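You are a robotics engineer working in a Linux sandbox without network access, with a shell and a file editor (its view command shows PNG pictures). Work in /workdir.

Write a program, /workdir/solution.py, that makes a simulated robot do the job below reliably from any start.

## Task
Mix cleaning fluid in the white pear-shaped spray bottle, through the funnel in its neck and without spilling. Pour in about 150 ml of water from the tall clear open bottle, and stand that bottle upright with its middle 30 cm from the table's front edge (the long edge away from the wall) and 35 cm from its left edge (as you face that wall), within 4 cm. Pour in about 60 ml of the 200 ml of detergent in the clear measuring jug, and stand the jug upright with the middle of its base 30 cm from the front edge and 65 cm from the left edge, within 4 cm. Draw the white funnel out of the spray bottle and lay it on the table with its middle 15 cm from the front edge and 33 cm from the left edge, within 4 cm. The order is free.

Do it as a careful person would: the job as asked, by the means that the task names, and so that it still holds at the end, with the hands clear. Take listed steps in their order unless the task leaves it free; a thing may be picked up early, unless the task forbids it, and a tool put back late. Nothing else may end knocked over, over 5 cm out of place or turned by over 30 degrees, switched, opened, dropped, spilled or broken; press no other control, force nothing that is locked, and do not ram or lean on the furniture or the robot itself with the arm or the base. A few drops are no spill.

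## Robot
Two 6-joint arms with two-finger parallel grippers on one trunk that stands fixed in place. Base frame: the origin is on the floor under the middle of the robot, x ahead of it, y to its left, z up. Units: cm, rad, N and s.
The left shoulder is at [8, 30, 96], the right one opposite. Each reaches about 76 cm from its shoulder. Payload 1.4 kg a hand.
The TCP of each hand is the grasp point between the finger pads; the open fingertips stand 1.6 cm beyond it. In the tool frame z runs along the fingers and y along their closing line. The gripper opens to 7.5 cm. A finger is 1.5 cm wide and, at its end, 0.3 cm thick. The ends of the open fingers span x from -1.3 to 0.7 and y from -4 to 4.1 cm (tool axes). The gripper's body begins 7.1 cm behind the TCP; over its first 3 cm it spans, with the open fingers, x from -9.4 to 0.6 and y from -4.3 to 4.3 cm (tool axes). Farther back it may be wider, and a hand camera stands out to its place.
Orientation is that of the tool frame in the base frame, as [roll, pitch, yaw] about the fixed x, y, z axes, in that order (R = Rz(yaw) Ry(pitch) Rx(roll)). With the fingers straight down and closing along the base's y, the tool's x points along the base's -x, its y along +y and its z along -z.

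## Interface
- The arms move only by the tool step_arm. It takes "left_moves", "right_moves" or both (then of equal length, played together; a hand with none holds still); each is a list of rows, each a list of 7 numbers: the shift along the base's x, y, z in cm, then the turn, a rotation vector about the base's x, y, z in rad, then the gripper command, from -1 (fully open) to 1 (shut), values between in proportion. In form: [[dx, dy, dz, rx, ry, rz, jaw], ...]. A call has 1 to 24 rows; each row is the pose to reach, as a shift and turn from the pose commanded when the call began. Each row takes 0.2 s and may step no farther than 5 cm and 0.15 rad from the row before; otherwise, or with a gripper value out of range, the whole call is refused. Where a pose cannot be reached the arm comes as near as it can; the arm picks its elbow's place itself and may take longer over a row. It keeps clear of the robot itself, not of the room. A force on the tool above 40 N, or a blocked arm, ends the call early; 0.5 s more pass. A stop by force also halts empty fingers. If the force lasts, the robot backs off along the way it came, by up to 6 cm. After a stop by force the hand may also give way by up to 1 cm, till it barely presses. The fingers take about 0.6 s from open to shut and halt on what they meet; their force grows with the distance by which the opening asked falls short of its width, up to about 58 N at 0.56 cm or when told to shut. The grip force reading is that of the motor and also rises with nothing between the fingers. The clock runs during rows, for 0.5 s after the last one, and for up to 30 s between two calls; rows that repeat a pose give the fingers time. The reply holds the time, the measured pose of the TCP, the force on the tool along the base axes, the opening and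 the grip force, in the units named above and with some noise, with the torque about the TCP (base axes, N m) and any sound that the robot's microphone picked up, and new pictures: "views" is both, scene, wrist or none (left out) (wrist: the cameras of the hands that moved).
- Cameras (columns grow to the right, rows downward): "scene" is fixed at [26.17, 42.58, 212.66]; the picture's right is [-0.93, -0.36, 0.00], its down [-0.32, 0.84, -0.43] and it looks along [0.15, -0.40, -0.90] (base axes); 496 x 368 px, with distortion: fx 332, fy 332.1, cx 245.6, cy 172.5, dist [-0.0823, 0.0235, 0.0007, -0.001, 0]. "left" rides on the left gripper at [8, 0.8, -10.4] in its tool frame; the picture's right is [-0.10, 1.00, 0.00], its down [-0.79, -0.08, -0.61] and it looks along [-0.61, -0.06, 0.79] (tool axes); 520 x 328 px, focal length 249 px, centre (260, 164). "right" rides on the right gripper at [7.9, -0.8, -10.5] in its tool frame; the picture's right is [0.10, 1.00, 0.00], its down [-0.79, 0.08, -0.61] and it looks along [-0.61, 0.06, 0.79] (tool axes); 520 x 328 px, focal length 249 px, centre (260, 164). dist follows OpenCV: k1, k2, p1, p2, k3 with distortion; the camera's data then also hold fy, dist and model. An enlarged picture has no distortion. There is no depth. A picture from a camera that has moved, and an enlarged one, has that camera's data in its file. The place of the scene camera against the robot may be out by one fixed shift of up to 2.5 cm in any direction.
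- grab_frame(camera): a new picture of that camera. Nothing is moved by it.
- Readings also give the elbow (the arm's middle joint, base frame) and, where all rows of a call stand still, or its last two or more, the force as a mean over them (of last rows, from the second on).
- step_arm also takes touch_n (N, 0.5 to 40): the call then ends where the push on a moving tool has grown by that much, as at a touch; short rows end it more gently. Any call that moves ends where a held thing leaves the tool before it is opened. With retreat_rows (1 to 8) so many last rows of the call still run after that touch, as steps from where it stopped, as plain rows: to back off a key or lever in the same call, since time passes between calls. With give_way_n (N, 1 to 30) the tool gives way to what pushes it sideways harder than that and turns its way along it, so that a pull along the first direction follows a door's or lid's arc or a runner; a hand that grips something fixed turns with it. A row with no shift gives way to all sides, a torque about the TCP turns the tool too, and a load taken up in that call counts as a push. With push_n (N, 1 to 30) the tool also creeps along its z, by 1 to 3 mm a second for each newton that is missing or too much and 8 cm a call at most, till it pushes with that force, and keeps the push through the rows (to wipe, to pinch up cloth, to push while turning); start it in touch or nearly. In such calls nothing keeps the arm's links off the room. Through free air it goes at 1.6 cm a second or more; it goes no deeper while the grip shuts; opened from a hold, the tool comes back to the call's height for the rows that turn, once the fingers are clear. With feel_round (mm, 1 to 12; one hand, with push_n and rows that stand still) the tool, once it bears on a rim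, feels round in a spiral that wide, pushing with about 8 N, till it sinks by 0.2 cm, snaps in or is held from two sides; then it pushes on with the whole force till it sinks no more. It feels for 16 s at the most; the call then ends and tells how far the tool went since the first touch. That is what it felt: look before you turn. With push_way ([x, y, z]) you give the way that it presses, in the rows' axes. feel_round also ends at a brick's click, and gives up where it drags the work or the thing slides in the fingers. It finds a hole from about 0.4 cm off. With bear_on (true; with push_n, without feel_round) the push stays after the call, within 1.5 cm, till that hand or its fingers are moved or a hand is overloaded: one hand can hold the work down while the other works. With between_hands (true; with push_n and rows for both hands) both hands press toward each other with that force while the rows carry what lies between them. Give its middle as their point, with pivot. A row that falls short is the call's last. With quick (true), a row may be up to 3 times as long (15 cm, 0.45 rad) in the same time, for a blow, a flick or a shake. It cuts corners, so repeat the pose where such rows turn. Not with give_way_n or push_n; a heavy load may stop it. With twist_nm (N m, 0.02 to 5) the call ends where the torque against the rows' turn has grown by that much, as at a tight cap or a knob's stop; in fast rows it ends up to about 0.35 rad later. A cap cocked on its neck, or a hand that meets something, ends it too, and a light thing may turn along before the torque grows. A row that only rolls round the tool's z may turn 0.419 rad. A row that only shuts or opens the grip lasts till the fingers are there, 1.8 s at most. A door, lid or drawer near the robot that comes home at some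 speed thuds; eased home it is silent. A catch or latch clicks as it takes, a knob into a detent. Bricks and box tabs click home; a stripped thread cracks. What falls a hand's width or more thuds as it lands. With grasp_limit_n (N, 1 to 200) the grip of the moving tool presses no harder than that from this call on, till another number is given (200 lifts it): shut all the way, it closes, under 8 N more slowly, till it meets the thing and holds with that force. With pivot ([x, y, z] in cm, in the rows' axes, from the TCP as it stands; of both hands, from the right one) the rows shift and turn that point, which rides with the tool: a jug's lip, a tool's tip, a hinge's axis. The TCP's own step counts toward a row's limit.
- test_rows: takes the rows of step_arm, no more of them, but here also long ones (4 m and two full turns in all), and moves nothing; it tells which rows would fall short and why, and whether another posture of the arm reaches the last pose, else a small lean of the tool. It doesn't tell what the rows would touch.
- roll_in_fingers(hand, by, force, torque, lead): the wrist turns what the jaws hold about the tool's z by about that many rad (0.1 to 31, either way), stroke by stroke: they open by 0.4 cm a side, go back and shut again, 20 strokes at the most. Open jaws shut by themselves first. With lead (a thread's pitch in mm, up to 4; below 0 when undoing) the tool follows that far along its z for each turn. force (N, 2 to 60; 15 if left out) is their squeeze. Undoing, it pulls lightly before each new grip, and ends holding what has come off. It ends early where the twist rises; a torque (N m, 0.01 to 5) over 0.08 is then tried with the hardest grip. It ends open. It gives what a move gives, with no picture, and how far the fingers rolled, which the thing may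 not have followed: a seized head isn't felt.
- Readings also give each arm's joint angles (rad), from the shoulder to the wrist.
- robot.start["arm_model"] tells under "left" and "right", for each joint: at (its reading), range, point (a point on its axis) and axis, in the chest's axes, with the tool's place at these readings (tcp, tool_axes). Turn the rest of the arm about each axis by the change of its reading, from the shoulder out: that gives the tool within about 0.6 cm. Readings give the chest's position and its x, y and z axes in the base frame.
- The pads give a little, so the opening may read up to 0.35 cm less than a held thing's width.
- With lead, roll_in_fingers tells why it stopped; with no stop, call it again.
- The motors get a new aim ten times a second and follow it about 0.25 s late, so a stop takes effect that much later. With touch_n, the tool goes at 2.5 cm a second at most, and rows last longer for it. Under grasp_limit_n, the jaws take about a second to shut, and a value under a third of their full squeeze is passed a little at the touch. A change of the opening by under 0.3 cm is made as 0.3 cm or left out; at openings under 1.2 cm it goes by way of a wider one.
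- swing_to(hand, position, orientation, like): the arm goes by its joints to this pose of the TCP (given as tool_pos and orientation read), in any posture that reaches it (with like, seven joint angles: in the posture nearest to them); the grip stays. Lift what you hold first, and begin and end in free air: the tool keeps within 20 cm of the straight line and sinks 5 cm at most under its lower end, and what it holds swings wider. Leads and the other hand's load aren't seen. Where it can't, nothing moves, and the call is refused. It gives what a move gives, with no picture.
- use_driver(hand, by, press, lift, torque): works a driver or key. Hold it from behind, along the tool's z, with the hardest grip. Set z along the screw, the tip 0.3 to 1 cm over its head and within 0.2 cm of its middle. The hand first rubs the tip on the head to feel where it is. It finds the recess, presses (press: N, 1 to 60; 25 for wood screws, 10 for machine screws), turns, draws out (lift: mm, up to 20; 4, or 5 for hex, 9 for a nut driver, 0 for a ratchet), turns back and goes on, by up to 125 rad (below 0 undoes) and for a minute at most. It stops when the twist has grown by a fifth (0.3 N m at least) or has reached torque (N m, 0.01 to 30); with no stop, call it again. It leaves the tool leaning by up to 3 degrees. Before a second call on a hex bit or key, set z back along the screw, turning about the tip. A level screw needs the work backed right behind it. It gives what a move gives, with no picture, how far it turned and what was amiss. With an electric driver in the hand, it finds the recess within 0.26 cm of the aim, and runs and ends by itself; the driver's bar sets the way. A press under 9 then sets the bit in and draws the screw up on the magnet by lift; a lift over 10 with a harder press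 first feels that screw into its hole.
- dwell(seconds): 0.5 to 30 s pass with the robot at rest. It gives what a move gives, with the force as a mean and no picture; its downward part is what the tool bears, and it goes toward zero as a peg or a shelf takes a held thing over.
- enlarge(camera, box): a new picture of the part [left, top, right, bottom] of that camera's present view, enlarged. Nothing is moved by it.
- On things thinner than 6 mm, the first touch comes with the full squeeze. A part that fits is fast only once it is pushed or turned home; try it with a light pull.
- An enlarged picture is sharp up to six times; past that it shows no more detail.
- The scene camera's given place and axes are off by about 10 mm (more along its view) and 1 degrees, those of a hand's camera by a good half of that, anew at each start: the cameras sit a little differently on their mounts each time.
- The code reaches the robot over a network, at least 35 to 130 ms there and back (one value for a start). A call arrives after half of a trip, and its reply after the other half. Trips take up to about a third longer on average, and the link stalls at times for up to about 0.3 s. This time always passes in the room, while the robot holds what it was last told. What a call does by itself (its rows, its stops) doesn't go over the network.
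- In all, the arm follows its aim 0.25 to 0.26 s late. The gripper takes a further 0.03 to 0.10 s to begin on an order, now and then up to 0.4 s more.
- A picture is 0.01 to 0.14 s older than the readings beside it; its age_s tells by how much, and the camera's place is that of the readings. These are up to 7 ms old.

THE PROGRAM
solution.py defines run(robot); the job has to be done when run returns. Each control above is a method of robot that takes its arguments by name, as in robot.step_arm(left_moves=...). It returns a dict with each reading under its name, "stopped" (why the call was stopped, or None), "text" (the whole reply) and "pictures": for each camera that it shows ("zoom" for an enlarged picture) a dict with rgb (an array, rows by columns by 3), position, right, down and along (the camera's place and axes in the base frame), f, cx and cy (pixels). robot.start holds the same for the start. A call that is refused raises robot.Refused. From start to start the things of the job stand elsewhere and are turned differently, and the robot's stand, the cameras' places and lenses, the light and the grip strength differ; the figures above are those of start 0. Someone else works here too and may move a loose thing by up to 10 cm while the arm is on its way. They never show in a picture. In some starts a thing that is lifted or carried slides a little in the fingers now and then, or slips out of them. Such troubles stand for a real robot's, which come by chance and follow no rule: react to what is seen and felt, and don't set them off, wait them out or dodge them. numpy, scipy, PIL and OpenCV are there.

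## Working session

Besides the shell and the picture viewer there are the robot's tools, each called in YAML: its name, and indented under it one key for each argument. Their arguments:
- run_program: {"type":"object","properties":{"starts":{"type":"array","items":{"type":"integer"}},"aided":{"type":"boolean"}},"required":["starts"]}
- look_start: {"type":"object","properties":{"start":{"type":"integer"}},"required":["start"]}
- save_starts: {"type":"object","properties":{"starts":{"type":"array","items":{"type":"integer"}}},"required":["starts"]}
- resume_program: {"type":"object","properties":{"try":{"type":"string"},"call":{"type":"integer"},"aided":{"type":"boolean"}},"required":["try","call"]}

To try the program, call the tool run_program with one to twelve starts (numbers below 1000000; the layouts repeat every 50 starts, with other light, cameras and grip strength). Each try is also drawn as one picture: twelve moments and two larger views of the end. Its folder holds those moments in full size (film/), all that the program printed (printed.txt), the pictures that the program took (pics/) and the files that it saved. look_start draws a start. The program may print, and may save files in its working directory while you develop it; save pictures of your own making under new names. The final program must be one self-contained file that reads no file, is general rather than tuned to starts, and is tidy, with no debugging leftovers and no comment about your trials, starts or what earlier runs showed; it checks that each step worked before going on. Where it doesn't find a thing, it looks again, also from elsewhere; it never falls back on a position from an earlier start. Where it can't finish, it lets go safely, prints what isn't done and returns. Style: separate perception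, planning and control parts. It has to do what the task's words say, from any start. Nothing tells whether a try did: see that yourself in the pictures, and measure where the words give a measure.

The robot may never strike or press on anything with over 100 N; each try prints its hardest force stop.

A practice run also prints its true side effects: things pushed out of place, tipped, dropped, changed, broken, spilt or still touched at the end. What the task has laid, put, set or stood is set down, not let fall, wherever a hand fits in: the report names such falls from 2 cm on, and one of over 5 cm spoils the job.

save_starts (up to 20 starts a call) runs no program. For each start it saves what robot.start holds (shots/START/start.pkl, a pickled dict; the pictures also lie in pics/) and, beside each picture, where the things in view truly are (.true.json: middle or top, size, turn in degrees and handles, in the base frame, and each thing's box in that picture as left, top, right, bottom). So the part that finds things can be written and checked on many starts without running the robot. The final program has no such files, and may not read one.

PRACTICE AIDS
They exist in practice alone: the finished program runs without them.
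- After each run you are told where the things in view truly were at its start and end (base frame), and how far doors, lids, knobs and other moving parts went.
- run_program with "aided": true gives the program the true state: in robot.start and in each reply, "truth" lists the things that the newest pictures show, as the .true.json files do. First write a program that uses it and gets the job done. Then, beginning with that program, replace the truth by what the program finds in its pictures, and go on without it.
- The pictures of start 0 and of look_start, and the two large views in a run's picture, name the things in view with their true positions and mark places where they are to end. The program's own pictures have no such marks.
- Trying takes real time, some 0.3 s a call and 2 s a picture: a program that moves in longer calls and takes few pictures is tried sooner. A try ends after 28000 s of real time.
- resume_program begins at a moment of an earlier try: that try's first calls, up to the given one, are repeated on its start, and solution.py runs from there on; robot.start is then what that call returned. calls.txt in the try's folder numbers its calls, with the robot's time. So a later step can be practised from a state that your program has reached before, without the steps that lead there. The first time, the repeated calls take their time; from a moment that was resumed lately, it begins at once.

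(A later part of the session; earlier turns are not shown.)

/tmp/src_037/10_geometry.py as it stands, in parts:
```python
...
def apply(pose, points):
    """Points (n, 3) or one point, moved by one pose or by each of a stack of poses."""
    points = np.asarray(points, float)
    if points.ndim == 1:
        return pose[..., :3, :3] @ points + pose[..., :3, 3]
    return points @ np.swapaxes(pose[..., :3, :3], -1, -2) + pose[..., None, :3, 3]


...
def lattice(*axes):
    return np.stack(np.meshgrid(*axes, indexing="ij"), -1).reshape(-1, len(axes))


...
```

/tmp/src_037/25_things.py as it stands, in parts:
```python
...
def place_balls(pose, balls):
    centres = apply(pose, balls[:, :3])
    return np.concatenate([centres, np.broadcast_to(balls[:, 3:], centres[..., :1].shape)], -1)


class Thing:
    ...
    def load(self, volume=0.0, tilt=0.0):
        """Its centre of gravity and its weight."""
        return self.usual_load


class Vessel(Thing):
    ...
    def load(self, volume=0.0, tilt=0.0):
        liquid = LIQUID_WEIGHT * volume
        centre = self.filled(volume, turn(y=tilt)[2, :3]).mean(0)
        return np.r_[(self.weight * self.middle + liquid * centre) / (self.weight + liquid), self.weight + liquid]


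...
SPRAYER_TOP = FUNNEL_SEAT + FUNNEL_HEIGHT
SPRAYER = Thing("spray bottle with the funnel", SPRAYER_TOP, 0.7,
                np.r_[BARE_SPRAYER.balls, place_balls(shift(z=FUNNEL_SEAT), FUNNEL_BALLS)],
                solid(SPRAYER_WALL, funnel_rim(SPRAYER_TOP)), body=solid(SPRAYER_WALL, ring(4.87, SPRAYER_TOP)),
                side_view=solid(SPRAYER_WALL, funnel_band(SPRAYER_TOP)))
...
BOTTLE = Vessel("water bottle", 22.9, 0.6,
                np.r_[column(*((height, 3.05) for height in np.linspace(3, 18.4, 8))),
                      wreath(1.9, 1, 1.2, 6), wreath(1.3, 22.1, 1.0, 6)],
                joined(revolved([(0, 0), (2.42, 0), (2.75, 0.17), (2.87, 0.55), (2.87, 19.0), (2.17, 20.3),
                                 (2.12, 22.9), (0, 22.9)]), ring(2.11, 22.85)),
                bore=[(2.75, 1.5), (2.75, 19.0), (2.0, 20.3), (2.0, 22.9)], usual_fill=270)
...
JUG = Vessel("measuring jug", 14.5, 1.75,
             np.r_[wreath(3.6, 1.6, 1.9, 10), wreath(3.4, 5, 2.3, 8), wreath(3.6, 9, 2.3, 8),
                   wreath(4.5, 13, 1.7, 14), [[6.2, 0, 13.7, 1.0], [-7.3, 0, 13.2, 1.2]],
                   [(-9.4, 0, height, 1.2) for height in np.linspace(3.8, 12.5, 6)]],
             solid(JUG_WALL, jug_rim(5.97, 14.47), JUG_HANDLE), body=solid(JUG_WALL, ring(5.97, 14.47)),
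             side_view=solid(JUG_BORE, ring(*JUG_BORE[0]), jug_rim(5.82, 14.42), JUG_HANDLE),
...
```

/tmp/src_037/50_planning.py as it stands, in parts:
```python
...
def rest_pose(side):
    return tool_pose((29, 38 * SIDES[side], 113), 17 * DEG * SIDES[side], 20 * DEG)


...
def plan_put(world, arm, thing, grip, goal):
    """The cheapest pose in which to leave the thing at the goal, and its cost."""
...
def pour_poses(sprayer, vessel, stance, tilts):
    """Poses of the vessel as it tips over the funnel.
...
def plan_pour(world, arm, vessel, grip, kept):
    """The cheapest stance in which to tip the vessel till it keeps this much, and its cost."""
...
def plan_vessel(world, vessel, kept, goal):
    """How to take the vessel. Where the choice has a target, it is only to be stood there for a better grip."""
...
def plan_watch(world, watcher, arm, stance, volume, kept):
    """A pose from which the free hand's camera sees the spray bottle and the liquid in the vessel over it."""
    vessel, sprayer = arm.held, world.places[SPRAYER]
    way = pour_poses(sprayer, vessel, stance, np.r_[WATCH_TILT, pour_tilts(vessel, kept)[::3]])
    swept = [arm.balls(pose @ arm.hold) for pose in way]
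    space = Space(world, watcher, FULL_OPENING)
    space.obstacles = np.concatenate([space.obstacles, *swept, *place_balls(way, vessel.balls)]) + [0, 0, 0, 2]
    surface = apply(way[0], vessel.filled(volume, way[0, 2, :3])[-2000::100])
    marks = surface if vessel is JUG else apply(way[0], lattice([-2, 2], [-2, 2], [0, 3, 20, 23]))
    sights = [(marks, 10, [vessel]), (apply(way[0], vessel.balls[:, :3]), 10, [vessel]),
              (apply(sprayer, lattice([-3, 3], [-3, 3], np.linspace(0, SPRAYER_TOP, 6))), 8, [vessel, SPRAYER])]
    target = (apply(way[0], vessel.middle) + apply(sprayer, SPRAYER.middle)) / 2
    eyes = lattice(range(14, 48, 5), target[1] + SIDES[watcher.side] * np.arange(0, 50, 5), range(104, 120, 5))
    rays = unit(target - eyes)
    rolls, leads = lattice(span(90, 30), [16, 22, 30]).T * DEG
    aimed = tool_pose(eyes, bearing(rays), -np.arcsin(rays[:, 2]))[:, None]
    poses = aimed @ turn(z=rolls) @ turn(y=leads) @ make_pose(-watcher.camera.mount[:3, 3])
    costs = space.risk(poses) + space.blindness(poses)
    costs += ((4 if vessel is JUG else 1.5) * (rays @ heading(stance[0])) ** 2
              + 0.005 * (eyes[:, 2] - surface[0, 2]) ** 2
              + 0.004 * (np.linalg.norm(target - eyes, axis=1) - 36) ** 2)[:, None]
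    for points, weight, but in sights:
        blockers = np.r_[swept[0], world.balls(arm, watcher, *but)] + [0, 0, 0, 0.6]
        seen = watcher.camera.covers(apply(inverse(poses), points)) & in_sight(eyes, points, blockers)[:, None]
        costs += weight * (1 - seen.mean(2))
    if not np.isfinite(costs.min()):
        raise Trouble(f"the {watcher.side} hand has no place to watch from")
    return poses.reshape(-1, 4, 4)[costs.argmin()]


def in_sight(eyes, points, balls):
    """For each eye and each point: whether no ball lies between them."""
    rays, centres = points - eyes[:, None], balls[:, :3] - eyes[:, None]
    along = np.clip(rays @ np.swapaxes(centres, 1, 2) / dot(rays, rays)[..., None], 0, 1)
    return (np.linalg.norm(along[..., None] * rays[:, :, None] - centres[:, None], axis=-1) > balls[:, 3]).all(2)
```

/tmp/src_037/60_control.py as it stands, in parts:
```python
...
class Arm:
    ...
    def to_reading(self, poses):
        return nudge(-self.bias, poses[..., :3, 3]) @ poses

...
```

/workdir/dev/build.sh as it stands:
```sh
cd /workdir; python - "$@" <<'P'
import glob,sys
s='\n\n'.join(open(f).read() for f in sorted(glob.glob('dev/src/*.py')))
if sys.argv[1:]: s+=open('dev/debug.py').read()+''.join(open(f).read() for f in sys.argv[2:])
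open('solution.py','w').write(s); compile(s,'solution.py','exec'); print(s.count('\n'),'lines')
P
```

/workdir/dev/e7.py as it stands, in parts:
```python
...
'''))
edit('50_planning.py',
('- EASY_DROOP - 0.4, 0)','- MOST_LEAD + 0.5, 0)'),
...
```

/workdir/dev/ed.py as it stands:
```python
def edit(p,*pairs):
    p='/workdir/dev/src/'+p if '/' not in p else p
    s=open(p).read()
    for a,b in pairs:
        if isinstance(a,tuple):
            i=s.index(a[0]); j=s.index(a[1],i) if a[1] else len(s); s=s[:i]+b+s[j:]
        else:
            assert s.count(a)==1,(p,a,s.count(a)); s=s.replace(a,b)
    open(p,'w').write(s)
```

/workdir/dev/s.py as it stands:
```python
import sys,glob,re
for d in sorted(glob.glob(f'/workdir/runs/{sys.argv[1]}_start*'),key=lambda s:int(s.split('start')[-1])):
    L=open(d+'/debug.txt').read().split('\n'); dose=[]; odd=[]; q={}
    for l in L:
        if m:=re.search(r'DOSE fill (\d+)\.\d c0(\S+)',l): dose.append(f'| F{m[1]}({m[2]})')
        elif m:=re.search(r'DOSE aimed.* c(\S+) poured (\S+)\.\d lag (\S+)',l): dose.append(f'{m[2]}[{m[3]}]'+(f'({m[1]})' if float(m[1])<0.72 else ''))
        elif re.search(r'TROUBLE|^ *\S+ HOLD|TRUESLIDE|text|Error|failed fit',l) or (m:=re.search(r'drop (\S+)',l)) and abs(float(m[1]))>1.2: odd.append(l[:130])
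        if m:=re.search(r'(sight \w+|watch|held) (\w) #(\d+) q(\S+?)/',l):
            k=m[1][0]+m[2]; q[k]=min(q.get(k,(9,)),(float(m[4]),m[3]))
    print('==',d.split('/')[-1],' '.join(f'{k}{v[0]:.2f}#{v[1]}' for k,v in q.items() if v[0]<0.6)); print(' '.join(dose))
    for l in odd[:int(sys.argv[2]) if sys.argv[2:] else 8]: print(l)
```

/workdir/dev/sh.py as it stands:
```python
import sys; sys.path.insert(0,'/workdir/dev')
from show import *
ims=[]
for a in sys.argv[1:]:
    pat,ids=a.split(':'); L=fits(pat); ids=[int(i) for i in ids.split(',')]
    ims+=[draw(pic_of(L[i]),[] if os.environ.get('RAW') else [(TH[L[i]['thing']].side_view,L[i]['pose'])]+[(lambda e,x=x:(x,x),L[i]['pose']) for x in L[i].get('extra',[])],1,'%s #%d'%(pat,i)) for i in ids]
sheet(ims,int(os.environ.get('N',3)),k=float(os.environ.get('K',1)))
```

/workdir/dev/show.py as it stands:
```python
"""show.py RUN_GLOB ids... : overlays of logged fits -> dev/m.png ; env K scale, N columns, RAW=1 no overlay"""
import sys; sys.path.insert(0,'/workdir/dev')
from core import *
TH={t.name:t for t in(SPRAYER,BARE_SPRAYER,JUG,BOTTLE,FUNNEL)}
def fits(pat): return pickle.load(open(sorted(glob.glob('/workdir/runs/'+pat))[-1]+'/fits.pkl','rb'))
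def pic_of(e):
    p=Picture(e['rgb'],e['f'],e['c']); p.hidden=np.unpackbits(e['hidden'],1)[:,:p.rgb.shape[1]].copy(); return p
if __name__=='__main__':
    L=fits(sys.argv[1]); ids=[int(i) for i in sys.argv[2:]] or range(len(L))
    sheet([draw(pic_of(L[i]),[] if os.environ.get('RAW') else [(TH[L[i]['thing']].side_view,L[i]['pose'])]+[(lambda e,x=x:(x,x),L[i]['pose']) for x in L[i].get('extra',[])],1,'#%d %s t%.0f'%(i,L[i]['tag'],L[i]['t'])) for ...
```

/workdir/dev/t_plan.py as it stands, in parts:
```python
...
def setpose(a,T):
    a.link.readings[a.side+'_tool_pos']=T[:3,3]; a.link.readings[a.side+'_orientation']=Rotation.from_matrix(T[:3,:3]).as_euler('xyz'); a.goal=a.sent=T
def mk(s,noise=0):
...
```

```bash
cd /workdir/dev && cat > t_watch.py <<'P'
from t_plan import *
def two(s):
    w,arms=mk(s,s>=50); G={BOTTLE:apply(w.table,(30,-35,0)),JUG:apply(w.table,(30,-65,0))}; out={}
    try:
        for v,kept in((BOTTLE,120),(JUG,140)):
            for k in range(4):
                c=plan_vessel(w,v,kept,G[v])
                if c.target is None: break
                w.places[v]=c.target
            a=c.arm; b=arms[a is arms[0]]; d,cp=plan_pour(w,a,v,c.grip,kept); p,cq=plan_put(w,a,v,c.grip,G[v])
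            up=pour_poses(w.places[SPRAYER],v,d,0.0); del w.places[v]
            a.held,a.hold,a.grip=v,c.grip.way[-1],c.grip; setpose(a,a.to_reading(up@a.hold))
            eye=(plan_watch(w,b,a,d,v.usual_fill,kept)@b.camera.mount)[:3,3]
            pts=apply(w.places[SPRAYER],lattice([-3,3],[-3,3],np.linspace(0,SPRAYER_TOP,6)))
            out[s,v.name[0]]=(tuple(eye.round()),round(in_sight(eye[None],pts,place_balls(up,v.balls)).mean(),2))
            a.held=None; setpose(a,rest_pose(a.side)); w.places[v]=p
    except Trouble as e: out[s,'!']=(str(e),0)
    return out
if __name__=='__main__':
    from multiprocessing import Pool
    R={}
    for o in Pool(os.cpu_count()).map(two,[s for s in range(50,140) if s%50<40]): R.update(o)
    pickle.dump(R,open(sys.argv[1],'wb'))
P
time python t_watch.py /tmp/w0.pkl; python - <<'P'
from ed import edit
edit('50_planning.py',('8, [vessel, SPRAYER])]','8, [SPRAYER])]'))
P
python t_watch.py /tmp/w1.pkl; python - <<'P'
import pickle
a,b=(pickle.load(open(f'/tmp/w{i}.pkl','rb')) for i in (0,1))
f=lambda x:([int(v) for v in x[0]] if not isinstance(x[0],str) else x[0],float(x[1]))
print(len(a))
for k in a:
    if a[k]!=b.get(k) or a[k][1]<0.8: print(k,f(a[k]),f(b[k]))
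P
```

```text
158
(51, 'm') ([44, 38, 114], 0.79) ([44, 38, 114], 0.79)
(52, 'w') ([39, -41, 119], 0.75) ([39, -41, 119], 0.75)
(53, 'm') ([39, 39, 109], 0.71) ([44, 39, 109], 0.83)
(54, 'm') ([44, 38, 114], 0.83) ([39, 43, 109], 0.71)
(57, 'w') ([19, -23, 104], 0.79) ([19, -23, 104], 0.79)
(57, 'm') ([44, 36, 114], 0.83) ([44, 41, 114], 0.83)
(61, 'w') ([44, 23, 119], 0.5) ([19, -2, 104], 1.0)
(63, 'w') ([39, -44, 109], 0.75) ([44, -44, 109], 1.0)
(63, 'm') ([44, 36, 114], 0.83) ([44, 41, 114], 0.88)
(68, 'm') ([44, 36, 114], 0.83) ([44, 41, 104], 0.92)
(73, 'w') ([29, -37, 119], 0.75) ([29, -37, 119], 0.75)
(78, 'w') ([34, -44, 119], 0.5) ([14, -24, 104], 0.79)
(80, 'w') ([14, -36, 119], 0.75) ([24, -41, 114], 1.0)
(82, 'm') ([44, 38, 109], 0.75) ([44, 38, 109], 0.75)
(83, 'm') ([29, 41, 114], 0.83) ([39, 41, 114], 1.0)
(84, 'w') ([39, -44, 109], 0.75) ([44, -44, 109], 1.0)
(84, 'm') ([44, 36, 114], 0.83) ([44, 36, 109], 0.83)
(86, 'w') ([29, -37, 119], 0.75) ([29, -37, 119], 0.75)
(103, '!') ('no arm has room to handle the measuring jug', 0.0) ('no arm has room to handle the measuring jug', 0.0)
(106, 'w') ([44, 35, 119], 0.5) ([44, 35, 119], 0.5)
(107, 'w') ([39, -43, 119], 0.5) ([39, -43, 119], 0.5)
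(107, 'm') ([44, 36, 114], 0.83) ([44, 41, 114], 0.83)
(108, '!') ('no arm has room to handle the water bottle', 0.0) ('no arm has room to handle the water bottle', 0.0)
(109, 'm') ([34, 40, 109], 0.92) ([39, 40, 114], 1.0)
(111, 'w') ([44, 23, 119], 0.5) ([19, -2, 104], 1.0)
(113, 'm') ([39, 41, 114], 0.71) ([44, 41, 109], 0.92)
(127, 'w') ([34, -44, 119], 0.75) ([39, -44, 119], 0.75)
(130, '!') ('no arm has room to handle the water bottle', 0.0) ('no arm has room to handle the water bottle', 0.0)
(132, '!') ('no arm has room to handle the measuring jug', 0.0) ('no arm has room to handle the measuring jug', 0.0)
(133, 'm') ([34, 37, 114], 0.83) ([39, 37, 114], 1.0)
(134, 'm') ([24, 42, 109], 0.79) ([34, 42, 109], 1.0)
real	3m39.239s
user	7m6.318s
sys	0m3.383s
```

```bash
cd /workdir/dev && for s in 103 108 130 132; do python t_plan.py $s $((s+1)) | head -1 | cut -c1-170; done; cd .. && bash dev/build.sh dev
```

```text
103 s[63. -3.] | w l 0.0 d0.1 pour-96 1.6 d0.2 put 0.0 !! no arm has room to handle the measuring jug
108 s[62.  3.] !! no arm has room to handle the water bottle
130 s[54. -0.] !! no arm has room to handle the water bottle
132 s[65. -2.] | w l 0.0 d0.1 pour-96 4.2 d0.4 put 0.9 !! no arm has room to handle the measuring jug
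2361 lines
```

run_program:
  starts: [109,61,78,104,118,120,123,124,125,126,127,130]

```text
start 109: the program ran to its end; ended at 333 s after 278 calls; force stops 0; side effects: none; picture: runs/038_start109/film.png
truly, at the start (base frame, cm): water bottle middle [52.7, 25.0, 103.4], turned 50.0 degrees; spray bottle middle [50.0, 1.0, 100.2], turned -90.0 degrees; brown table top [69.5, -10.0, 92.0], turned -90.0 degrees; measuring jug middle [38.2, -22.1, 99.2], turned 83.0 degrees; funnel middle [50.0, 1.9, 109.4], turned -90.0 degrees; spray head middle [60.3, -37.0, 93.5], turned to -0.0 degrees (shut 0.0, open 360.0); spray nozzle middle [62.7, -41.2, 93.0], turned to 90.0 degrees (shut 0.0, open 180.0); spray head collar middle [63.1, -34.6, 93.8], turned 130.0 degrees; spray head trigger middle [64.6, -38.3, 93.4], turned to -0.0 degrees (shut 0.0, open 20.0)
truly, at the end (base frame, cm): water bottle middle [59.1, 14.9, 103.4], turned 35.0 degrees; spray bottle middle [50.0, 1.0, 100.2], turned -90.0 degrees; brown table top [69.5, -10.0, 92.0], turned -90.0 degrees; measuring jug middle [58.2, -14.0, 99.2], turned 149.0 degrees; funnel middle [44.0, 16.7, 94.2], turned -91.0 degrees; spray head middle [60.3, -37.0, 93.5], turned to -0.0 degrees (shut 0.0, open 360.0); spray head collar middle [63.1, -34.6, 93.8], turned 130.0 degrees; spray nozzle middle [62.7, -41.2, 93.0], turned to 90.0 degrees (shut 0.0, open 180.0); spray head trigger middle [64.6, -38.3, 93.4], turned to -0.0 degrees (shut 0.0, open 20.0)
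truly, parts that move: spray head turns from 0 (shut) to 360 (open) degrees: -0 at the start, -0 to -0 on the way, -0 at the end; spray nozzle turns from 0 (shut) to 180 (open) degrees: 90 at the start, 90 to 90 on the way, 90 at the end; spray head trigger turns from 0 (shut) to 20 (open) degrees: -0 at the start, -0 to -0 on the way, -0 at the end; dip tube turns from 0 (shut) to 60 (open) degrees: -0.6 at the start, -0.6 to -0.6 on the way, -0.6 at the end; dip tube turns from 0 (shut) to 60 (open) degrees: -0 at the start, -0 to -0 on the way, -0 at the end
Poured about 150 ml of water.
Poured about 56 ml of detergent.
All done.

start 61: the program ran to its end; ended at 551 s after 498 calls; force stops 0; side effects: none; picture: runs/038_start61/film.png
truly, at the start (base frame, cm): water bottle middle [55.4, 1.9, 103.4], turned -161.0 degrees; spray bottle middle [56.5, -21.8, 100.2], turned -2.0 degrees; brown table top [74.5, -35.0, 92.0], turned -90.0 degrees; measuring jug middle [48.8, -40.2, 99.2], turned 8.0 degrees; funnel middle [55.6, -21.8, 109.4], turned -2.0 degrees
truly, at the end (base frame, cm): water bottle middle [63.5, -9.1, 103.4], turned 169.0 degrees; spray bottle middle [56.6, -21.8, 100.2], turned -4.0 degrees; brown table top [74.5, -35.0, 92.0], turned -90.0 degrees; measuring jug middle [64.5, -42.5, 99.2], turned -87.0 degrees; funnel middle [49.9, -7.9, 94.2], turned 27.0 degrees
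truly, parts that move: spray head turns from 0 (shut) to 360 (open) degrees: -0 at the start, -0 to -0 on the way, -0 at the end; spray head trigger turns from 0 (shut) to 20 (open) degrees: -0 at the start, -0 to -0 on the way, -0 at the end; spray nozzle turns from 0 (shut) to 180 (open) degrees: 90 at the start, 90 to 90 on the way, 90 at the end; dip tube turns from 0 (shut) to 60 (open) degrees: -0.4 at the start, -0.4 to -0.4 on the way, -0.4 at the end; dip tube turns from 0 (shut) to 60 (open) degrees: 0 at the start, 0 to 0 on the way, 0 at the end; dip tube turns from 0 (shut) to 60 (open) degrees: -0 at the start, -0 to -0 on the way, -0 at the end
Trying again, as the water bottle slid in the fingers.
Trying again, as the water bottle slid in the fingers.
Poured about 145 ml of water.
Poured about 61 ml of detergent.
All done.

start 78: the program ran to its end; ended at 544 s after 600 calls; force stops 0; side effects: none; picture: runs/038_start78/film.png
truly, at the start (base frame, cm): water bottle middle [53.5, 12.5, 103.4], turned 50.0 degrees; spray bottle middle [55.0, -4.0, 100.2], turned -90.0 degrees; brown table top [74.5, -15.0, 92.0], turned -90.0 degrees; measuring jug middle [45.5, -30.6, 99.2], turned -175.0 degrees; funnel middle [55.0, -3.1, 109.4], turned -90.0 degrees; spray head middle [65.3, -42.0, 93.5], turned to -0.0 degrees (shut 0.0, open 360.0)
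truly, at the end (base frame, cm): water bottle middle [64.8, 8.6, 103.4], turned 37.0 degrees; spray bottle middle [55.1, -3.6, 100.2], turned -82.0 degrees; brown table top [74.5, -15.0, 92.0], turned -90.0 degrees; measuring jug middle [64.1, -21.5, 99.2], turned -29.0 degrees; funnel middle [50.4, 10.4, 94.1], turned -20.0 degrees; spray head middle [65.3, -42.0, 93.5], turned to -0.0 degrees (shut 0.0, open 360.0)
truly, parts that move: spray head turns from 0 (shut) to 360 (open) degrees: -0 at the start, -0 to -0 on the way, -0 at the end; spray head trigger turns from 0 (shut) to 20 (open) degrees: -0 at the start, -0 to -0 on the way, -0 at the end; dip tube turns from 0 (shut) to 60 (open) degrees: 0 at the start, 0 to 0 on the way, 0 at the end; dip tube turns from 0 (shut) to 60 (open) degrees: -0 at the start, -0 to -0 on the way, -0 at the end; dip tube turns from 0 (shut) to 60 (open) degrees: 0 at the start, 0 to 0 on the way, 0 at the end
Trying again, as the water bottle slid in the fingers.
Poured about 144 ml of water.
Poured about 73 ml of detergent.
All done.

start 104: the program ran to its end; ended at 352 s after 291 calls; force stops 0; side effects: none; picture: runs/038_start104/film.png
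truly, at the start (base frame, cm): water bottle middle [55.0, 19.2, 103.4], turned -164.0 degrees; spray bottle middle [55.0, -1.9, 100.2], turned -1.0 degrees; brown table top [74.5, -15.0, 92.0], turned -90.0 degrees; measuring jug middle [52.8, -36.6, 99.2], turned 96.0 degrees; funnel middle [54.1, -1.9, 109.4], turned -1.0 degrees; spray head middle [65.3, -42.0, 93.5], turned to -0.0 degrees (shut 0.0, open 360.0)
truly, at the end (base frame, cm): water bottle middle [64.1, 9.7, 103.4], turned -179.0 degrees; spray bottle middle [55.0, -1.9, 100.2], turned -1.0 degrees; brown table top [74.5, -15.0, 92.0], turned -90.0 degrees; measuring jug middle [63.7, -18.5, 99.2], turned 135.0 degrees; funnel middle [49.5, 12.2, 94.2], turned 47.0 degrees; spray head middle [65.3, -42.0, 93.5], turned to -0.0 degrees (shut 0.0, open 360.0); spray head collar middle [68.1, -39.6, 93.8], turned 130.0 degrees
truly, parts that move: spray head turns from 0 (shut) to 360 (open) degrees: -0 at the start, -0 to -0 on the way, -0 at the end; spray nozzle turns from 0 (shut) to 180 (open) degrees: 90 at the start, 90 to 90 on the way, 90 at the end; dip tube turns from 0 (shut) to 60 (open) degrees: -0 at the start, -0 to -0 on the way, -0 at the end; spray head trigger turns from 0 (shut) to 20 (open) degrees: -0 at the start, -0 to -0 on the way, -0 at the end; dip tube turns from 0 (shut) to 60 (open) degrees: -0 at the start, -0 to -0 on the way, -0 at the end; dip tube turns from 0 (shut) to 60 (open) degrees: -0 at the start, -0 to -0 on the way, -0 at the end
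Poured about 157 ml of water.
Poured about 63 ml of detergent.
All done.

start 118: the program ran to its end; ended at 348 s after 310 calls; force stops 0; side effects: none; picture: runs/038_start118/film.png
truly, at the start (base frame, cm): water bottle middle [58.3, 17.9, 103.4], turned 113.0 degrees; spray bottle middle [55.0, -4.0, 100.2], turned -90.0 degrees; brown table top [74.5, -15.0, 92.0], turned -90.0 degrees; measuring jug middle [41.1, -19.0, 99.2], turned 90.0 degrees; funnel middle [55.0, -3.1, 109.4], turned -90.0 degrees; spray head middle [65.3, -42.0, 93.5], turned to -0.0 degrees (shut 0.0, open 360.0)
truly, at the end (base frame, cm): water bottle middle [64.9, 10.0, 103.4], turned 95.0 degrees; spray bottle middle [55.0, -4.0, 100.2], turned -91.0 degrees; brown table top [74.5, -15.0, 92.0], turned -90.0 degrees; measuring jug middle [62.9, -19.2, 99.2], turned 131.0 degrees; funnel middle [49.9, 11.9, 94.2], turned -94.0 degrees; spray head middle [65.3, -42.0, 93.5], turned to -0.0 degrees (shut 0.0, open 360.0); spray head collar middle [68.1, -39.6, 93.8], turned 130.0 degrees
truly, parts that move: spray head turns from 0 (shut) to 360 (open) degrees: -0 at the start, -0 to -0 on the way, -0 at the end; spray nozzle turns from 0 (shut) to 180 (open) degrees: 90 at the start, 90 to 90 on the way, 90 at the end; spray head trigger turns from 0 (shut) to 20 (open) degrees: -0 at the start, -0 to -0 on the way, -0 at the end
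Poured about 154 ml of water.
Poured about 61 ml of detergent.
All done.

start 120: the program ran to its end; ended at 388 s after 328 calls; force stops 0; side effects: none; picture: runs/038_start120/film.png
truly, at the start (base frame, cm): water bottle middle [46.1, 24.7, 103.4], turned -46.0 degrees; spray bottle middle [50.0, -2.5, 100.2], turned -180.0 degrees; brown table top [69.5, -15.0, 92.0], turned -90.0 degrees; measuring jug middle [57.0, -28.8, 99.2], turned 177.0 degrees; funnel middle [50.9, -2.5, 109.4], turned -179.0 degrees; spray head middle [60.3, -42.0, 93.5], turned to -0.0 degrees (shut 0.0, open 360.0); spray head collar middle [63.1, -39.6, 93.8], turned 130.0 degrees; spray head trigger middle [64.6, -43.3, 93.4], turned to -0.0 degrees (shut 0.0, open 20.0)
truly, at the end (base frame, cm): water bottle middle [59.2, 9.4, 103.4], turned -70.0 degrees; spray bottle middle [50.0, -2.5, 100.2], turned -180.0 degrees; brown table top [69.5, -15.0, 92.0], turned -90.0 degrees; measuring jug middle [59.7, -22.4, 99.2], turned -76.0 degrees; funnel middle [45.1, 10.8, 94.1], turned -170.0 degrees; spray head middle [60.3, -42.0, 93.5], turned to -0.0 degrees (shut 0.0, open 360.0); spray head collar middle [63.1, -39.6, 93.8], turned 130.0 degrees; spray head trigger middle [64.6, -43.3, 93.4], turned to -0.0 degrees (shut 0.0, open 20.0)
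truly, parts that move: spray head turns from 0 (shut) to 360 (open) degrees: -0 at the start, -0 to -0 on the way, -0 at the end; spray head trigger turns from 0 (shut) to 20 (open) degrees: -0 at the start, -0 to -0 on the way, -0 at the end; spray nozzle turns from 0 (shut) to 180 (open) degrees: 90 at the start, 90 to 90 on the way, 90 at the end; dip tube turns from 0 (shut) to 60 (open) degrees: -0.5 at the start, -0.5 to -0 on the way, 0 at the end; dip tube turns from 0 (shut) to 60 (open) degrees: -0.3 at the start, -0.3 to -0.3 on the way, -0.3 at the end; dip tube turns from 0 (shut) to 60 (open) degrees: -0.5 at the start, -0.5 to -0.5 on the way, -0.5 at the end; dip tube turns from 0 (shut) to 60 (open) degrees: 0 at the start, 0 to 0 on the way, 0 at the end; dip tube turns from 0 (shut) to 60 (open) degrees: -0 at the start, -0 to -0 on the way, -0 at the end
Poured about 144 ml of water.
Poured about 61 ml of detergent.
All done.

start 123: the program ran to its end; ended at 481 s after 406 calls; force stops 0; side effects: none; picture: runs/038_start123/film.png
truly, at the start (base frame, cm): water bottle middle [53.7, 17.1, 103.4], turned -113.0 degrees; spray bottle middle [55.0, -4.0, 100.2], turned -90.0 degrees; brown table top [74.5, -15.0, 92.0], turned -90.0 degrees; measuring jug middle [48.5, -28.0, 99.2], turned -9.0 degrees; funnel middle [55.0, -3.1, 109.4], turned -90.0 degrees; spray head middle [65.3, -42.0, 93.5], turned to -0.0 degrees (shut 0.0, open 360.0)
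truly, at the end (base frame, cm): water bottle middle [64.6, 10.1, 103.4], turned -130.0 degrees; spray bottle middle [55.1, -3.9, 100.2], turned -90.0 degrees; brown table top [74.5, -15.0, 92.0], turned -90.0 degrees; measuring jug middle [65.2, -21.4, 99.2], turned -37.0 degrees; funnel middle [49.4, 11.7, 94.2], turned -23.0 degrees; spray head middle [65.3, -42.0, 93.5], turned to -0.0 degrees (shut 0.0, open 360.0); spray head collar middle [68.1, -39.6, 93.8], turned 130.0 degrees
truly, parts that move: spray head turns from 0 (shut) to 360 (open) degrees: -0 at the start, -0 to -0 on the way, -0 at the end; spray head trigger turns from 0 (shut) to 20 (open) degrees: -0 at the start, -0 to -0 on the way, -0 at the end; spray nozzle turns from 0 (shut) to 180 (open) degrees: 90 at the start, 90 to 90 on the way, 90 at the end; dip tube turns from 0 (shut) to 60 (open) degrees: -0 at the start, -0 to -0 on the way, -0 at the end
Trying again, as the water bottle slid in the fingers.
Poured about 144 ml of water.
Poured about 58 ml of detergent.
All done.

start 124: the program ran to its end; ended at 329 s after 290 calls; force stops 0; side effects: none; picture: runs/038_start124/film.png
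truly, at the start (base frame, cm): water bottle middle [54.2, 19.2, 103.4], turned -54.0 degrees; spray bottle middle [52.6, -2.1, 100.2], turned 172.0 degrees; brown table top [74.5, -15.0, 92.0], turned -90.0 degrees; measuring jug middle [57.8, -27.8, 99.2], turned -98.0 degrees; funnel middle [53.5, -2.2, 109.4], turned 173.0 degrees; spray head middle [65.3, -42.0, 93.5], turned to -0.0 degrees (shut 0.0, open 360.0)
truly, at the end (base frame, cm): water bottle middle [64.2, 9.7, 103.4], turned -69.0 degrees; spray bottle middle [52.6, -2.1, 100.2], turned 173.0 degrees; brown table top [74.5, -15.0, 92.0], turned -90.0 degrees; measuring jug middle [64.9, -21.7, 99.2], turned -77.0 degrees; funnel middle [48.9, 11.6, 94.1], turned -159.0 degrees; spray head middle [65.3, -42.0, 93.5], turned to -0.0 degrees (shut 0.0, open 360.0)
truly, parts that move: spray head turns from 0 (shut) to 360 (open) degrees: -0 at the start, -0 to -0 on the way, -0 at the end; spray nozzle turns from 0 (shut) to 180 (open) degrees: 90 at the start, 90 to 90 on the way, 90 at the end; spray head trigger turns from 0 (shut) to 20 (open) degrees: -0 at the start, -0 to -0 on the way, -0 at the end; dip tube turns from 0 (shut) to 60 (open) degrees: 0 at the start, 0 to 0 on the way, 0 at the end; dip tube turns from 0 (shut) to 60 (open) degrees: -0.3 at the start, -0.3 to -0.3 on the way, -0.3 at the end; dip tube turns from 0 (shut) to 60 (open) degrees: -0 at the start, -0 to -0 on the way, -0 at the end
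Poured about 150 ml of water.
Poured about 58 ml of detergent.
All done.

start 125: the program ran to its end; ended at 382 s after 315 calls; force stops 0; side effects: none; picture: runs/038_start125/film.png
truly, at the start (base frame, cm): water bottle middle [57.5, 22.3, 103.4], turned -44.0 degrees; spray bottle middle [59.1, -2.4, 100.2], turned 0.0 degrees; brown table top [74.5, -15.0, 92.0], turned -90.0 degrees; measuring jug middle [51.7, -28.5, 99.2], turned -81.0 degrees; funnel middle [58.2, -2.4, 109.4], turned 0.0 degrees; spray head middle [65.3, -42.0, 93.5], turned to -0.0 degrees (shut 0.0, open 360.0)
truly, at the end (base frame, cm): water bottle middle [65.0, 9.6, 103.4], turned -64.0 degrees; spray bottle middle [59.1, -2.4, 100.2], turned 0.0 degrees; brown table top [74.5, -15.0, 92.0], turned -90.0 degrees; measuring jug middle [64.7, -22.0, 99.2], turned -75.0 degrees; funnel middle [49.5, 12.1, 94.2], turned 40.0 degrees; spray head middle [65.3, -42.0, 93.5], turned to -0.0 degrees (shut 0.0, open 360.0); spray head collar middle [68.1, -39.6, 93.8], turned 130.0 degrees
truly, parts that move: spray head turns from 0 (shut) to 360 (open) degrees: -0 at the start, -0 to -0 on the way, -0 at the end; spray nozzle turns from 0 (shut) to 180 (open) degrees: 90 at the start, 90 to 90 on the way, 90 at the end; spray head trigger turns from 0 (shut) to 20 (open) degrees: -0 at the start, -0 to -0 on the way, -0 at the end
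Poured about 152 ml of water.
Poured about 61 ml of detergent.
All done.

start 126: the program ran to its end; ended at 388 s after 341 calls; force stops 0; side effects: none; picture: runs/038_start126/film.png
truly, at the start (base frame, cm): water bottle middle [47.1, 20.6, 103.4], turned -94.0 degrees; spray bottle middle [49.2, -6.2, 100.2], turned 90.0 degrees; brown table top [69.5, -20.0, 92.0], turned -90.0 degrees; measuring jug middle [43.4, -28.4, 99.2], turned -173.0 degrees; funnel middle [49.2, -7.1, 109.4], turned 90.0 degrees; spray head middle [60.3, -47.0, 93.5], turned to -0.0 degrees (shut 0.0, open 360.0); spray head collar middle [63.1, -44.6, 93.8], turned 130.0 degrees; spray nozzle middle [62.7, -51.2, 93.0], turned to 90.0 degrees (shut 0.0, open 180.0); spray head trigger middle [64.6, -48.3, 93.4], turned to -0.0 degrees (shut 0.0, open 20.0)
truly, at the end (base frame, cm): water bottle middle [59.8, 5.2, 103.4], turned -111.0 degrees; spray bottle middle [49.2, -6.3, 100.2], turned 89.0 degrees; brown table top [69.5, -20.0, 92.0], turned -90.0 degrees; measuring jug middle [60.2, -26.2, 99.2], turned -78.0 degrees; funnel middle [44.0, 7.4, 94.2], turned 177.0 degrees; spray head middle [60.3, -47.0, 93.5], turned to -0.0 degrees (shut 0.0, open 360.0); spray head collar middle [63.1, -44.6, 93.8], turned 130.0 degrees; spray nozzle middle [62.7, -51.2, 93.0], turned to 90.0 degrees (shut 0.0, open 180.0); spray head trigger middle [64.6, -48.3, 93.4], turned to -0.0 degrees (shut 0.0, open 20.0)
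truly, parts that move: spray head turns from 0 (shut) to 360 (open) degrees: -0 at the start, -0 to -0 on the way, -0 at the end; spray nozzle turns from 0 (shut) to 180 (open) degrees: 90 at the start, 90 to 90 on the way, 90 at the end; spray head trigger turns from 0 (shut) to 20 (open) degrees: -0 at the start, -0 to -0 on the way, -0 at the end; dip tube turns from 0 (shut) to 60 (open) degrees: -0 at the start, -0 to -0 on the way, -0 at the end; dip tube turns from 0 (shut) to 60 (open) degrees: -0.4 at the start, -0.4 to -0.4 on the way, -0.4 at the end; dip tube turns from 0 (shut) to 60 (open) degrees: -0 at the start, -0 to -0 on the way, -0 at the end
Trying again, as the water bottle slid in the fingers.
Poured about 156 ml of water.
Poured about 57 ml of detergent.
All done.

start 127: the program ran to its end; ended at 420 s after 349 calls; force stops 0; side effects: none; picture: runs/038_start127/film.png
truly, at the start (base frame, cm): water bottle middle [58.6, 22.0, 103.4], turned -72.0 degrees; spray bottle middle [57.4, -4.5, 100.2], turned -89.0 degrees; brown table top [74.5, -15.0, 92.0], turned -90.0 degrees; measuring jug middle [42.8, -22.1, 99.2], turned -178.0 degrees; funnel middle [57.4, -3.6, 109.4], turned -89.0 degrees; spray head middle [65.3, -42.0, 93.5], turned to -0.0 degrees (shut 0.0, open 360.0); spray head collar middle [68.1, -39.6, 93.8], turned 130.0 degrees
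truly, at the end (base frame, cm): water bottle middle [64.7, 9.1, 103.4], turned -97.0 degrees; spray bottle middle [57.4, -4.5, 100.2], turned -89.0 degrees; brown table top [74.5, -15.0, 92.0], turned -90.0 degrees; measuring jug middle [64.9, -21.7, 99.2], turned -67.0 degrees; funnel middle [50.0, 10.5, 94.2], turned 32.0 degrees; spray head middle [65.3, -42.0, 93.5], turned to -0.0 degrees (shut 0.0, open 360.0); spray head collar middle [68.1, -39.6, 93.8], turned 130.0 degrees; spray nozzle middle [67.7, -46.2, 93.0], turned to 90.0 degrees (shut 0.0, open 180.0); spray head trigger middle [69.6, -43.3, 93.4], turned to -0.0 degrees (shut 0.0, open 20.0)
truly, parts that move: spray head turns from 0 (shut) to 360 (open) degrees: -0 at the start, -0 to -0 on the way, -0 at the end; spray head trigger turns from 0 (shut) to 20 (open) degrees: -0 at the start, -0 to -0 on the way, -0 at the end; spray nozzle turns from 0 (shut) to 180 (open) degrees: 90 at the start, 90 to 90 on the way, 90 at the end; dip tube turns from 0 (shut) to 60 (open) degrees: -0 at the start, -0 to -0 on the way, -0 at the end; dip tube turns from 0 (shut) to 60 (open) degrees: -0.6 at the start, -0.6 to -0.6 on the way, -0.6 at the end; dip tube turns from 0 (shut) to 60 (open) degrees: -0 at the start, -0 to -0 on the way, -0 at the end
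Poured about 148 ml of water.
Poured about 58 ml of detergent.
All done.

start 130: the program ran to its end; ended at 425 s after 365 calls; force stops 0; side effects: none; picture: runs/038_start130/film.png
truly, at the start (base frame, cm): water bottle middle [51.2, 11.1, 103.4], turned -156.0 degrees; spray bottle middle [50.0, -9.0, 100.2], turned -90.0 degrees; brown table top [69.5, -20.0, 92.0], turned -90.0 degrees; measuring jug middle [45.3, -26.0, 99.2], turned -1.0 degrees; funnel middle [50.0, -8.1, 109.4], turned -90.0 degrees; spray head middle [60.3, -47.0, 93.5], turned to -0.0 degrees (shut 0.0, open 360.0); spray head collar middle [63.1, -44.6, 93.8], turned 130.0 degrees; spray head trigger middle [64.6, -48.3, 93.4], turned to -0.0 degrees (shut 0.0, open 20.0)
truly, at the end (base frame, cm): water bottle middle [59.6, 5.1, 103.4], turned -149.0 degrees; spray bottle middle [50.0, -9.2, 100.2], turned -90.0 degrees; brown table top [69.5, -20.0, 92.0], turned -90.0 degrees; measuring jug middle [60.0, -27.2, 99.2], turned -77.0 degrees; funnel middle [44.4, 5.7, 94.2], turned 29.0 degrees; spray head middle [60.3, -47.0, 93.5], turned to -0.0 degrees (shut 0.0, open 360.0); spray head collar middle [63.1, -44.6, 93.8], turned 130.0 degrees; spray head trigger middle [64.6, -48.3, 93.4], turned to -0.0 degrees (shut 0.0, open 20.0)
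truly, parts that move: spray head turns from 0 (shut) to 360 (open) degrees: -0 at the start, -0 to -0 on the way, -0 at the end; spray head trigger turns from 0 (shut) to 20 (open) degrees: -0 at the start, -0 to -0 on the way, -0 at the end; spray nozzle turns from 0 (shut) to 180 (open) degrees: 90 at the start, 90 to 90 on the way, 90 at the end; dip tube turns from 0 (shut) to 60 (open) degrees: -0.3 at the start, -0.3 to -0 on the way, -0 at the end; dip tube turns from 0 (shut) to 60 (open) degrees: -0 at the start, -0 to -0 on the way, -0 at the end; dip tube turns from 0 (shut) to 60 (open) degrees: -0.6 at the start, -0.6 to -0.6 on the way, -0.6 at the end; dip tube turns from 0 (shut) to 60 (open) degrees: -0 at the start, -0 to -0 on the way, -0 at the end
Trying again, as the water bottle slid in the fingers.
Poured about 146 ml of water.
Poured about 58 ml of detergent.
All done.
```

```bash
cd /workdir; python dev/s.py 038 6 | cut -c1-170; grep -E " J |DOSE|move right|stance" runs/038_start78/debug.txt | sed -n '/shut right J 0.9/,$p' | cut -c1-150 | head -40
```

```text
== 038_start61 sS0.54#6 wW0.45#27 sJ0.49#32 wJ0.58#43 hF0.57#98
| F267(.91) | F203(.98) 18[-1.0] 36[-1.1] 54[-1.6] 60[-1.8] | F211(.90) 63[0.7] 102[0.7] 145[0.4]
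 80.8 HOLD [-0.   0.  -1.3] [0. 0. 0.] 
 80.8 TROUBLE the water bottle slid in the fingers
 98.3 HOLD [0.  0.1 1.6] [0. 0. 0.] 
161.2 HOLD [-0.  -0.1 -0.7] [0. 0. 0.] 
161.2 TROUBLE the water bottle slid in the fingers
== 038_start78 sS0.55#5 wW0.46#30 sJ0.59#54 wJ0.41#77
| F274(.88) -2[1.9] 22[3.6] 110[2.9] | F137(.99) 144[-0.9] | F174(.98) -7[2.2] 4[3.4] 16[4.6] 33[4.7] 56[3.5] 73[0.9]
 34.7   text: ['stopped in row 11 (left hand): the arm was blocked; the commanded pose is now the measured one']
194.8 HOLD [-0.  -0.3  0.7] [0. 0. 0.] 
194.8 TROUBLE the water bottle slid in the fingers
290.4   text: ['stopped in row 15 (left hand): the arm was blocked; the commanded pose is now the measured one']
395.9 TROUBLE the left hand does not see the measuring jug
395.9   failed fit #63 q0.34/0.34/0.12
== 038_start104 sS0.54#53 wW0.56#24 wJ0.59#38
| F266(.92) 40[0.3] 122[0.2] 157[-0.1] | F191(.79) 21[-1.7] 38[-1.4] 50[-1.1] 56[-0.7] 62[-1.1]
== 038_start109 sS0.57#46 wW0.59#28
| F264(.77) 36[-0.2] 102[-0.2] 150[-0.4] | F201(.96) 17[-0.9] 38[-1.4] 47[-0.5] 56[-0.3]
== 038_start118 sS0.57#51 wJ0.57#37
| F262(.91) 44[0.2] 127[-0.3] 153[-0.8] | F197(.89) 13[-0.2] 26[0.7] 46[0.4] 56[0.6] 61[0.5]
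334.2 TROUBLE the measuring jug has moved
== 038_start120 wW0.42#18 sJ0.41#34
| F270(.91) 39[0.2] 118[-0.3] 143[-0.1] | F205(.99) 15[-0.6] 34[-0.7] 50[-0.6] 53[0.3] 61[-0.2]
== 038_start123 wW0.47#28 sJ0.56#48
| F263(.86) 8[1.6] 71[1.9] 98[2.9] 133[2.9] 144[3.0] | F206(.97) 16[-0.8] 33[-0.6] 49[-0.4] 54[0.3] 58[0.4]
 34.3 drop 3.7 foot believed 95.8 true None #3
 34.3 HOLD [ 0.  -0.   3.7] [0. 0. 0.] 
 41.4 TROUBLE the water bottle slid in the fingers
422.7 HOLD [-0.  -0.1  1.8] [0. 0. 0.] 
== 038_start124 sS0.56#50 wW0.50#15
| F263(.92) 20[1.2] 101[0.9] 150[0.9] | F200(.99) 18[-1.0] 27[0.6] 44[0.7] 53[0.9] 58[1.0]
== 038_start125 sS0.59#55
| F264(.91) 29[0.4] 91[0.6] 131[0.5] 152[0.4] | F201(.97) 11[0.1] 26[0.7] 44[0.7] 53[0.9] 61[0.5]
== 038_start126 sS0.57#55 wW0.49#15 sJ0.59#34
| F264(.90) 34[0.2] 113[0.4] | F202(.96) 19[-1.2] 35[-0.9] 51[-0.8] 57[-0.7]
153.6 HOLD [-0.   0.8  0.4] [0. 0. 0.] 
153.6 TROUBLE the water bottle slid in the fingers
== 038_start127 wW0.40#13 sJ0.37#50
| F259(.84) 13[1.4] 93[1.1] 148[1.0] | F201(.99) 26[-2.6] 44[-2.6] 53[-2.3] 58[-2.2]
== 038_start130 sS0.59#63 wJ0.57#51
| F264(.92) 37[0.2] 109[-0.2] 133[0.2] 146[0.7] | F203(.98) 17[-1.0] 36[-1.1] 49[-0.6] 57[-0.6]
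 32.1 drop 4.5 foot believed 96.0 true None #3
 32.1 HOLD [-0.   0.   4.5] [0. 0. 0.] 
 39.6 TROUBLE the water bottle slid in the fingers
384.7 shut right J 0.97 [ 46.6 -41.3 100.9] az-17 pitch19 off [ 0.1 -0.2  0.2] [-0.7 -0.8 -0. ] trim [ 0.8 -0.1  0.8] [-0.9 -2.5 -0.3]
391.5 stance [104. -12.] eye [ 24.  -6. 114.]
400.7 watch J #65 q0.44/0.41/0.23 in tool [-0.6  0.5  0.6] [-0.6  6.6 -2.8] 
400.7 GAUGE J #65 174.9 c0.98 expected 200
400.7 DOSE fill 174.9 c0.98
407.8   move right [ 55.9 -15.8 130.2] az-6 pitch-6 miss [ 0.8 -1.9 -1.9] [9.4 3.1 0.8] load [3.3]
413.0 watch J #67 q0.55/0.46/0.29 in tool [ 0.7 -0.   0.2] [-1.  -0.4 -0.5] 
413.0 GAUGE J #67 181.9 c0.98 expected 157
413.0 DOSE aimed 72.4 72.41304385160606 left 181.9 c0.98 poured -7.0 lag 2.2
418.9   move right [ 55.8 -15.2 130.6] az-6 pitch-7 miss [ 0.5 -2.2 -1.3] [9.4 2.7 0.4] load [3.37]
424.6   move right [ 57.6 -22.4 126.4] az-5 pitch3 miss [ 0.7  0.8 -1.7] [-1.2  2.   0.6] load [3.37]
424.6 watch J #69 q0.47/0.41/0.28 in tool [0.9 0.1 0.3] [-0.2 -1.  -0.7] 
424.6 GAUGE J #69 170.6 c0.98 expected 164
424.6 DOSE aimed 75.2 75.15004209326575 left 170.6 c0.98 poured 4.3 lag 3.4
429.7   move right [ 55.6 -14.7 130.8] az-6 pitch-8 miss [ 0.5 -2.3 -1.4] [9.6 2.7 0.2] load [3.26]
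436.1   move right [ 57.6 -22.4 126.4] az-5 pitch3 miss [ 0.7  0.6 -1.7] [-1.4  1.8  0.3] load [3.26]
436.1 watch J #71 q0.49/0.44/0.28 in tool [0.9 0.1 0.3] [ 0.2 -1.2 -0.6] 
436.1 GAUGE J #71 158.8 c0.99 expected 153
436.1 DOSE aimed 77.1 77.12617890409891 left 158.8 c0.99 poured 16.1 lag 4.6
441.2   move right [ 55.5 -14.3 131. ] az-5 pitch-9 miss [ 0.6 -2.4 -1.2] [ 9.6  2.6 -0.1] load [3.14]
447.7   move right [ 57.6 -22.4 126.4] az-5 pitch3 miss [ 0.8  0.7 -1.8] [-1.6  1.9  0.3] load [3.14]
447.7 watch J #73 q0.49/0.42/0.28 in tool [0.8 0.1 0.4] [-0.3 -0.9 -0.6] 
447.7 GAUGE J #73 141.2 c0.99 expected 141
447.7 DOSE aimed 79.1 79.1116125974096 left 141.2 c0.99 poured 33.6 lag 4.7
453.1   move right [ 55.5 -14.  131.1] az-5 pitch-9 miss [ 0.6 -2.3 -1. ] [9.5 2.4 0.6] load [2.98]
459.8 watch J #75 q0.44/0.37/0.25 in tool [0.7 0.1 0.2] [-0.1  1.  -0.6] 
459.8 GAUGE J #75 118.6 c0.98 expected 124
459.8 DOSE aimed 80.3 80.30265296455188 left 118.6 c0.98 poured 56.3 lag 3.5
465.3   move right [ 55.6 -14.5 130.9] az-5 pitch-8 miss [ 0.7 -2.3 -1.2] [9.5 2.6 0.3] load [2.88]
471.7   move right [ 57.6 -22.4 126.4] az-5 pitch3 miss [ 0.8  0.7 -1.7] [-1.4  1.8  0.4] load [2.88]
471.7 watch J #77 q0.41/0.33/0.26 in tool [ 0.4  0.2 -0.1] [ 0.2  0.1 -0.9] 
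471.7 GAUGE J #77 101.8 c0.99 expected 114
471.7 DOSE aimed 78.3 78.2713636930073 left 101.8 c0.99 poured 73.1 lag 0.9
490.3   move right [ 66.8 -29.4  99.5] az9 pitch22 miss [ 0.5 -0.   2.9] [ 0.8 -2.8 -0. ] load [0.]
498.6   scene: J q0.90 [ 28.52 -65.37] yaw 151 MOVED [-1.5 -0.4  0. ] [ 0.   0.  51.3] #78
```

```bash
cd /workdir && sed -n '/384.7 shut/,/400.7 DOSE/p;/471.7 DOSE/,/498.6/p' runs/038_start78/debug.txt | cut -c1-170; N=3 python dev/sh.py 038_start78:61 038_start78:62 038_start78:63 038_start78:65 038_start78:67 038_start78:77 038_start104:38 038_start127:50 038_start120:34
```

```text
384.7 shut right J 0.97 [ 46.6 -41.3 100.9] az-17 pitch19 off [ 0.1 -0.2  0.2] [-0.7 -0.8 -0. ] trim [ 0.8 -0.1  0.8] [-0.9 -2.5 -0.3]
387.7 drop 0.1 foot believed 94.5 true None #61
391.5 stance [104. -12.] eye [ 24.  -6. 114.]
395.9 sight left S #62 q0.75/0.69/0.12 surprise 3.02 bias [ 5.5 -0.5 -3.1] [7.3 4.8 0.4]
395.9 TROUBLE the left hand does not see the measuring jug
395.9   failed fit #63 q0.34/0.34/0.12
400.7 watch J #65 q0.44/0.41/0.23 in tool [-0.6  0.5  0.6] [-0.6  6.6 -2.8] 
400.7 GAUGE J #65 174.9 c0.98 expected 200
400.7 DOSE fill 174.9 c0.98
471.7 DOSE aimed 78.3 78.2713636930073 left 101.8 c0.99 poured 73.1 lag 0.9
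490.3   move right [ 66.8 -29.4  99.5] az9 pitch22 miss [ 0.5 -0.   2.9] [ 0.8 -2.8 -0. ] load [0.]
490.3 HOLD [-0.  -0.1  2.9] [0. 0. 0.] 
492.1 let go right [ 68.9 -30.8 103.8] az10 pitch18 miss [-0.  -0.2  0.3] [ 0.3 -0.3 -0.2] trim [-0. -0. -0.] [-0.  0. -0.] None
493.4    sprang [-0.2 -0.1 -0.2] [-0.5  1.   0.1]
498.6   scene: J q0.90 [ 28.52 -65.37] yaw 151 MOVED [-1.5 -0.4  0. ] [ 0.   0.  51.3] #78
```

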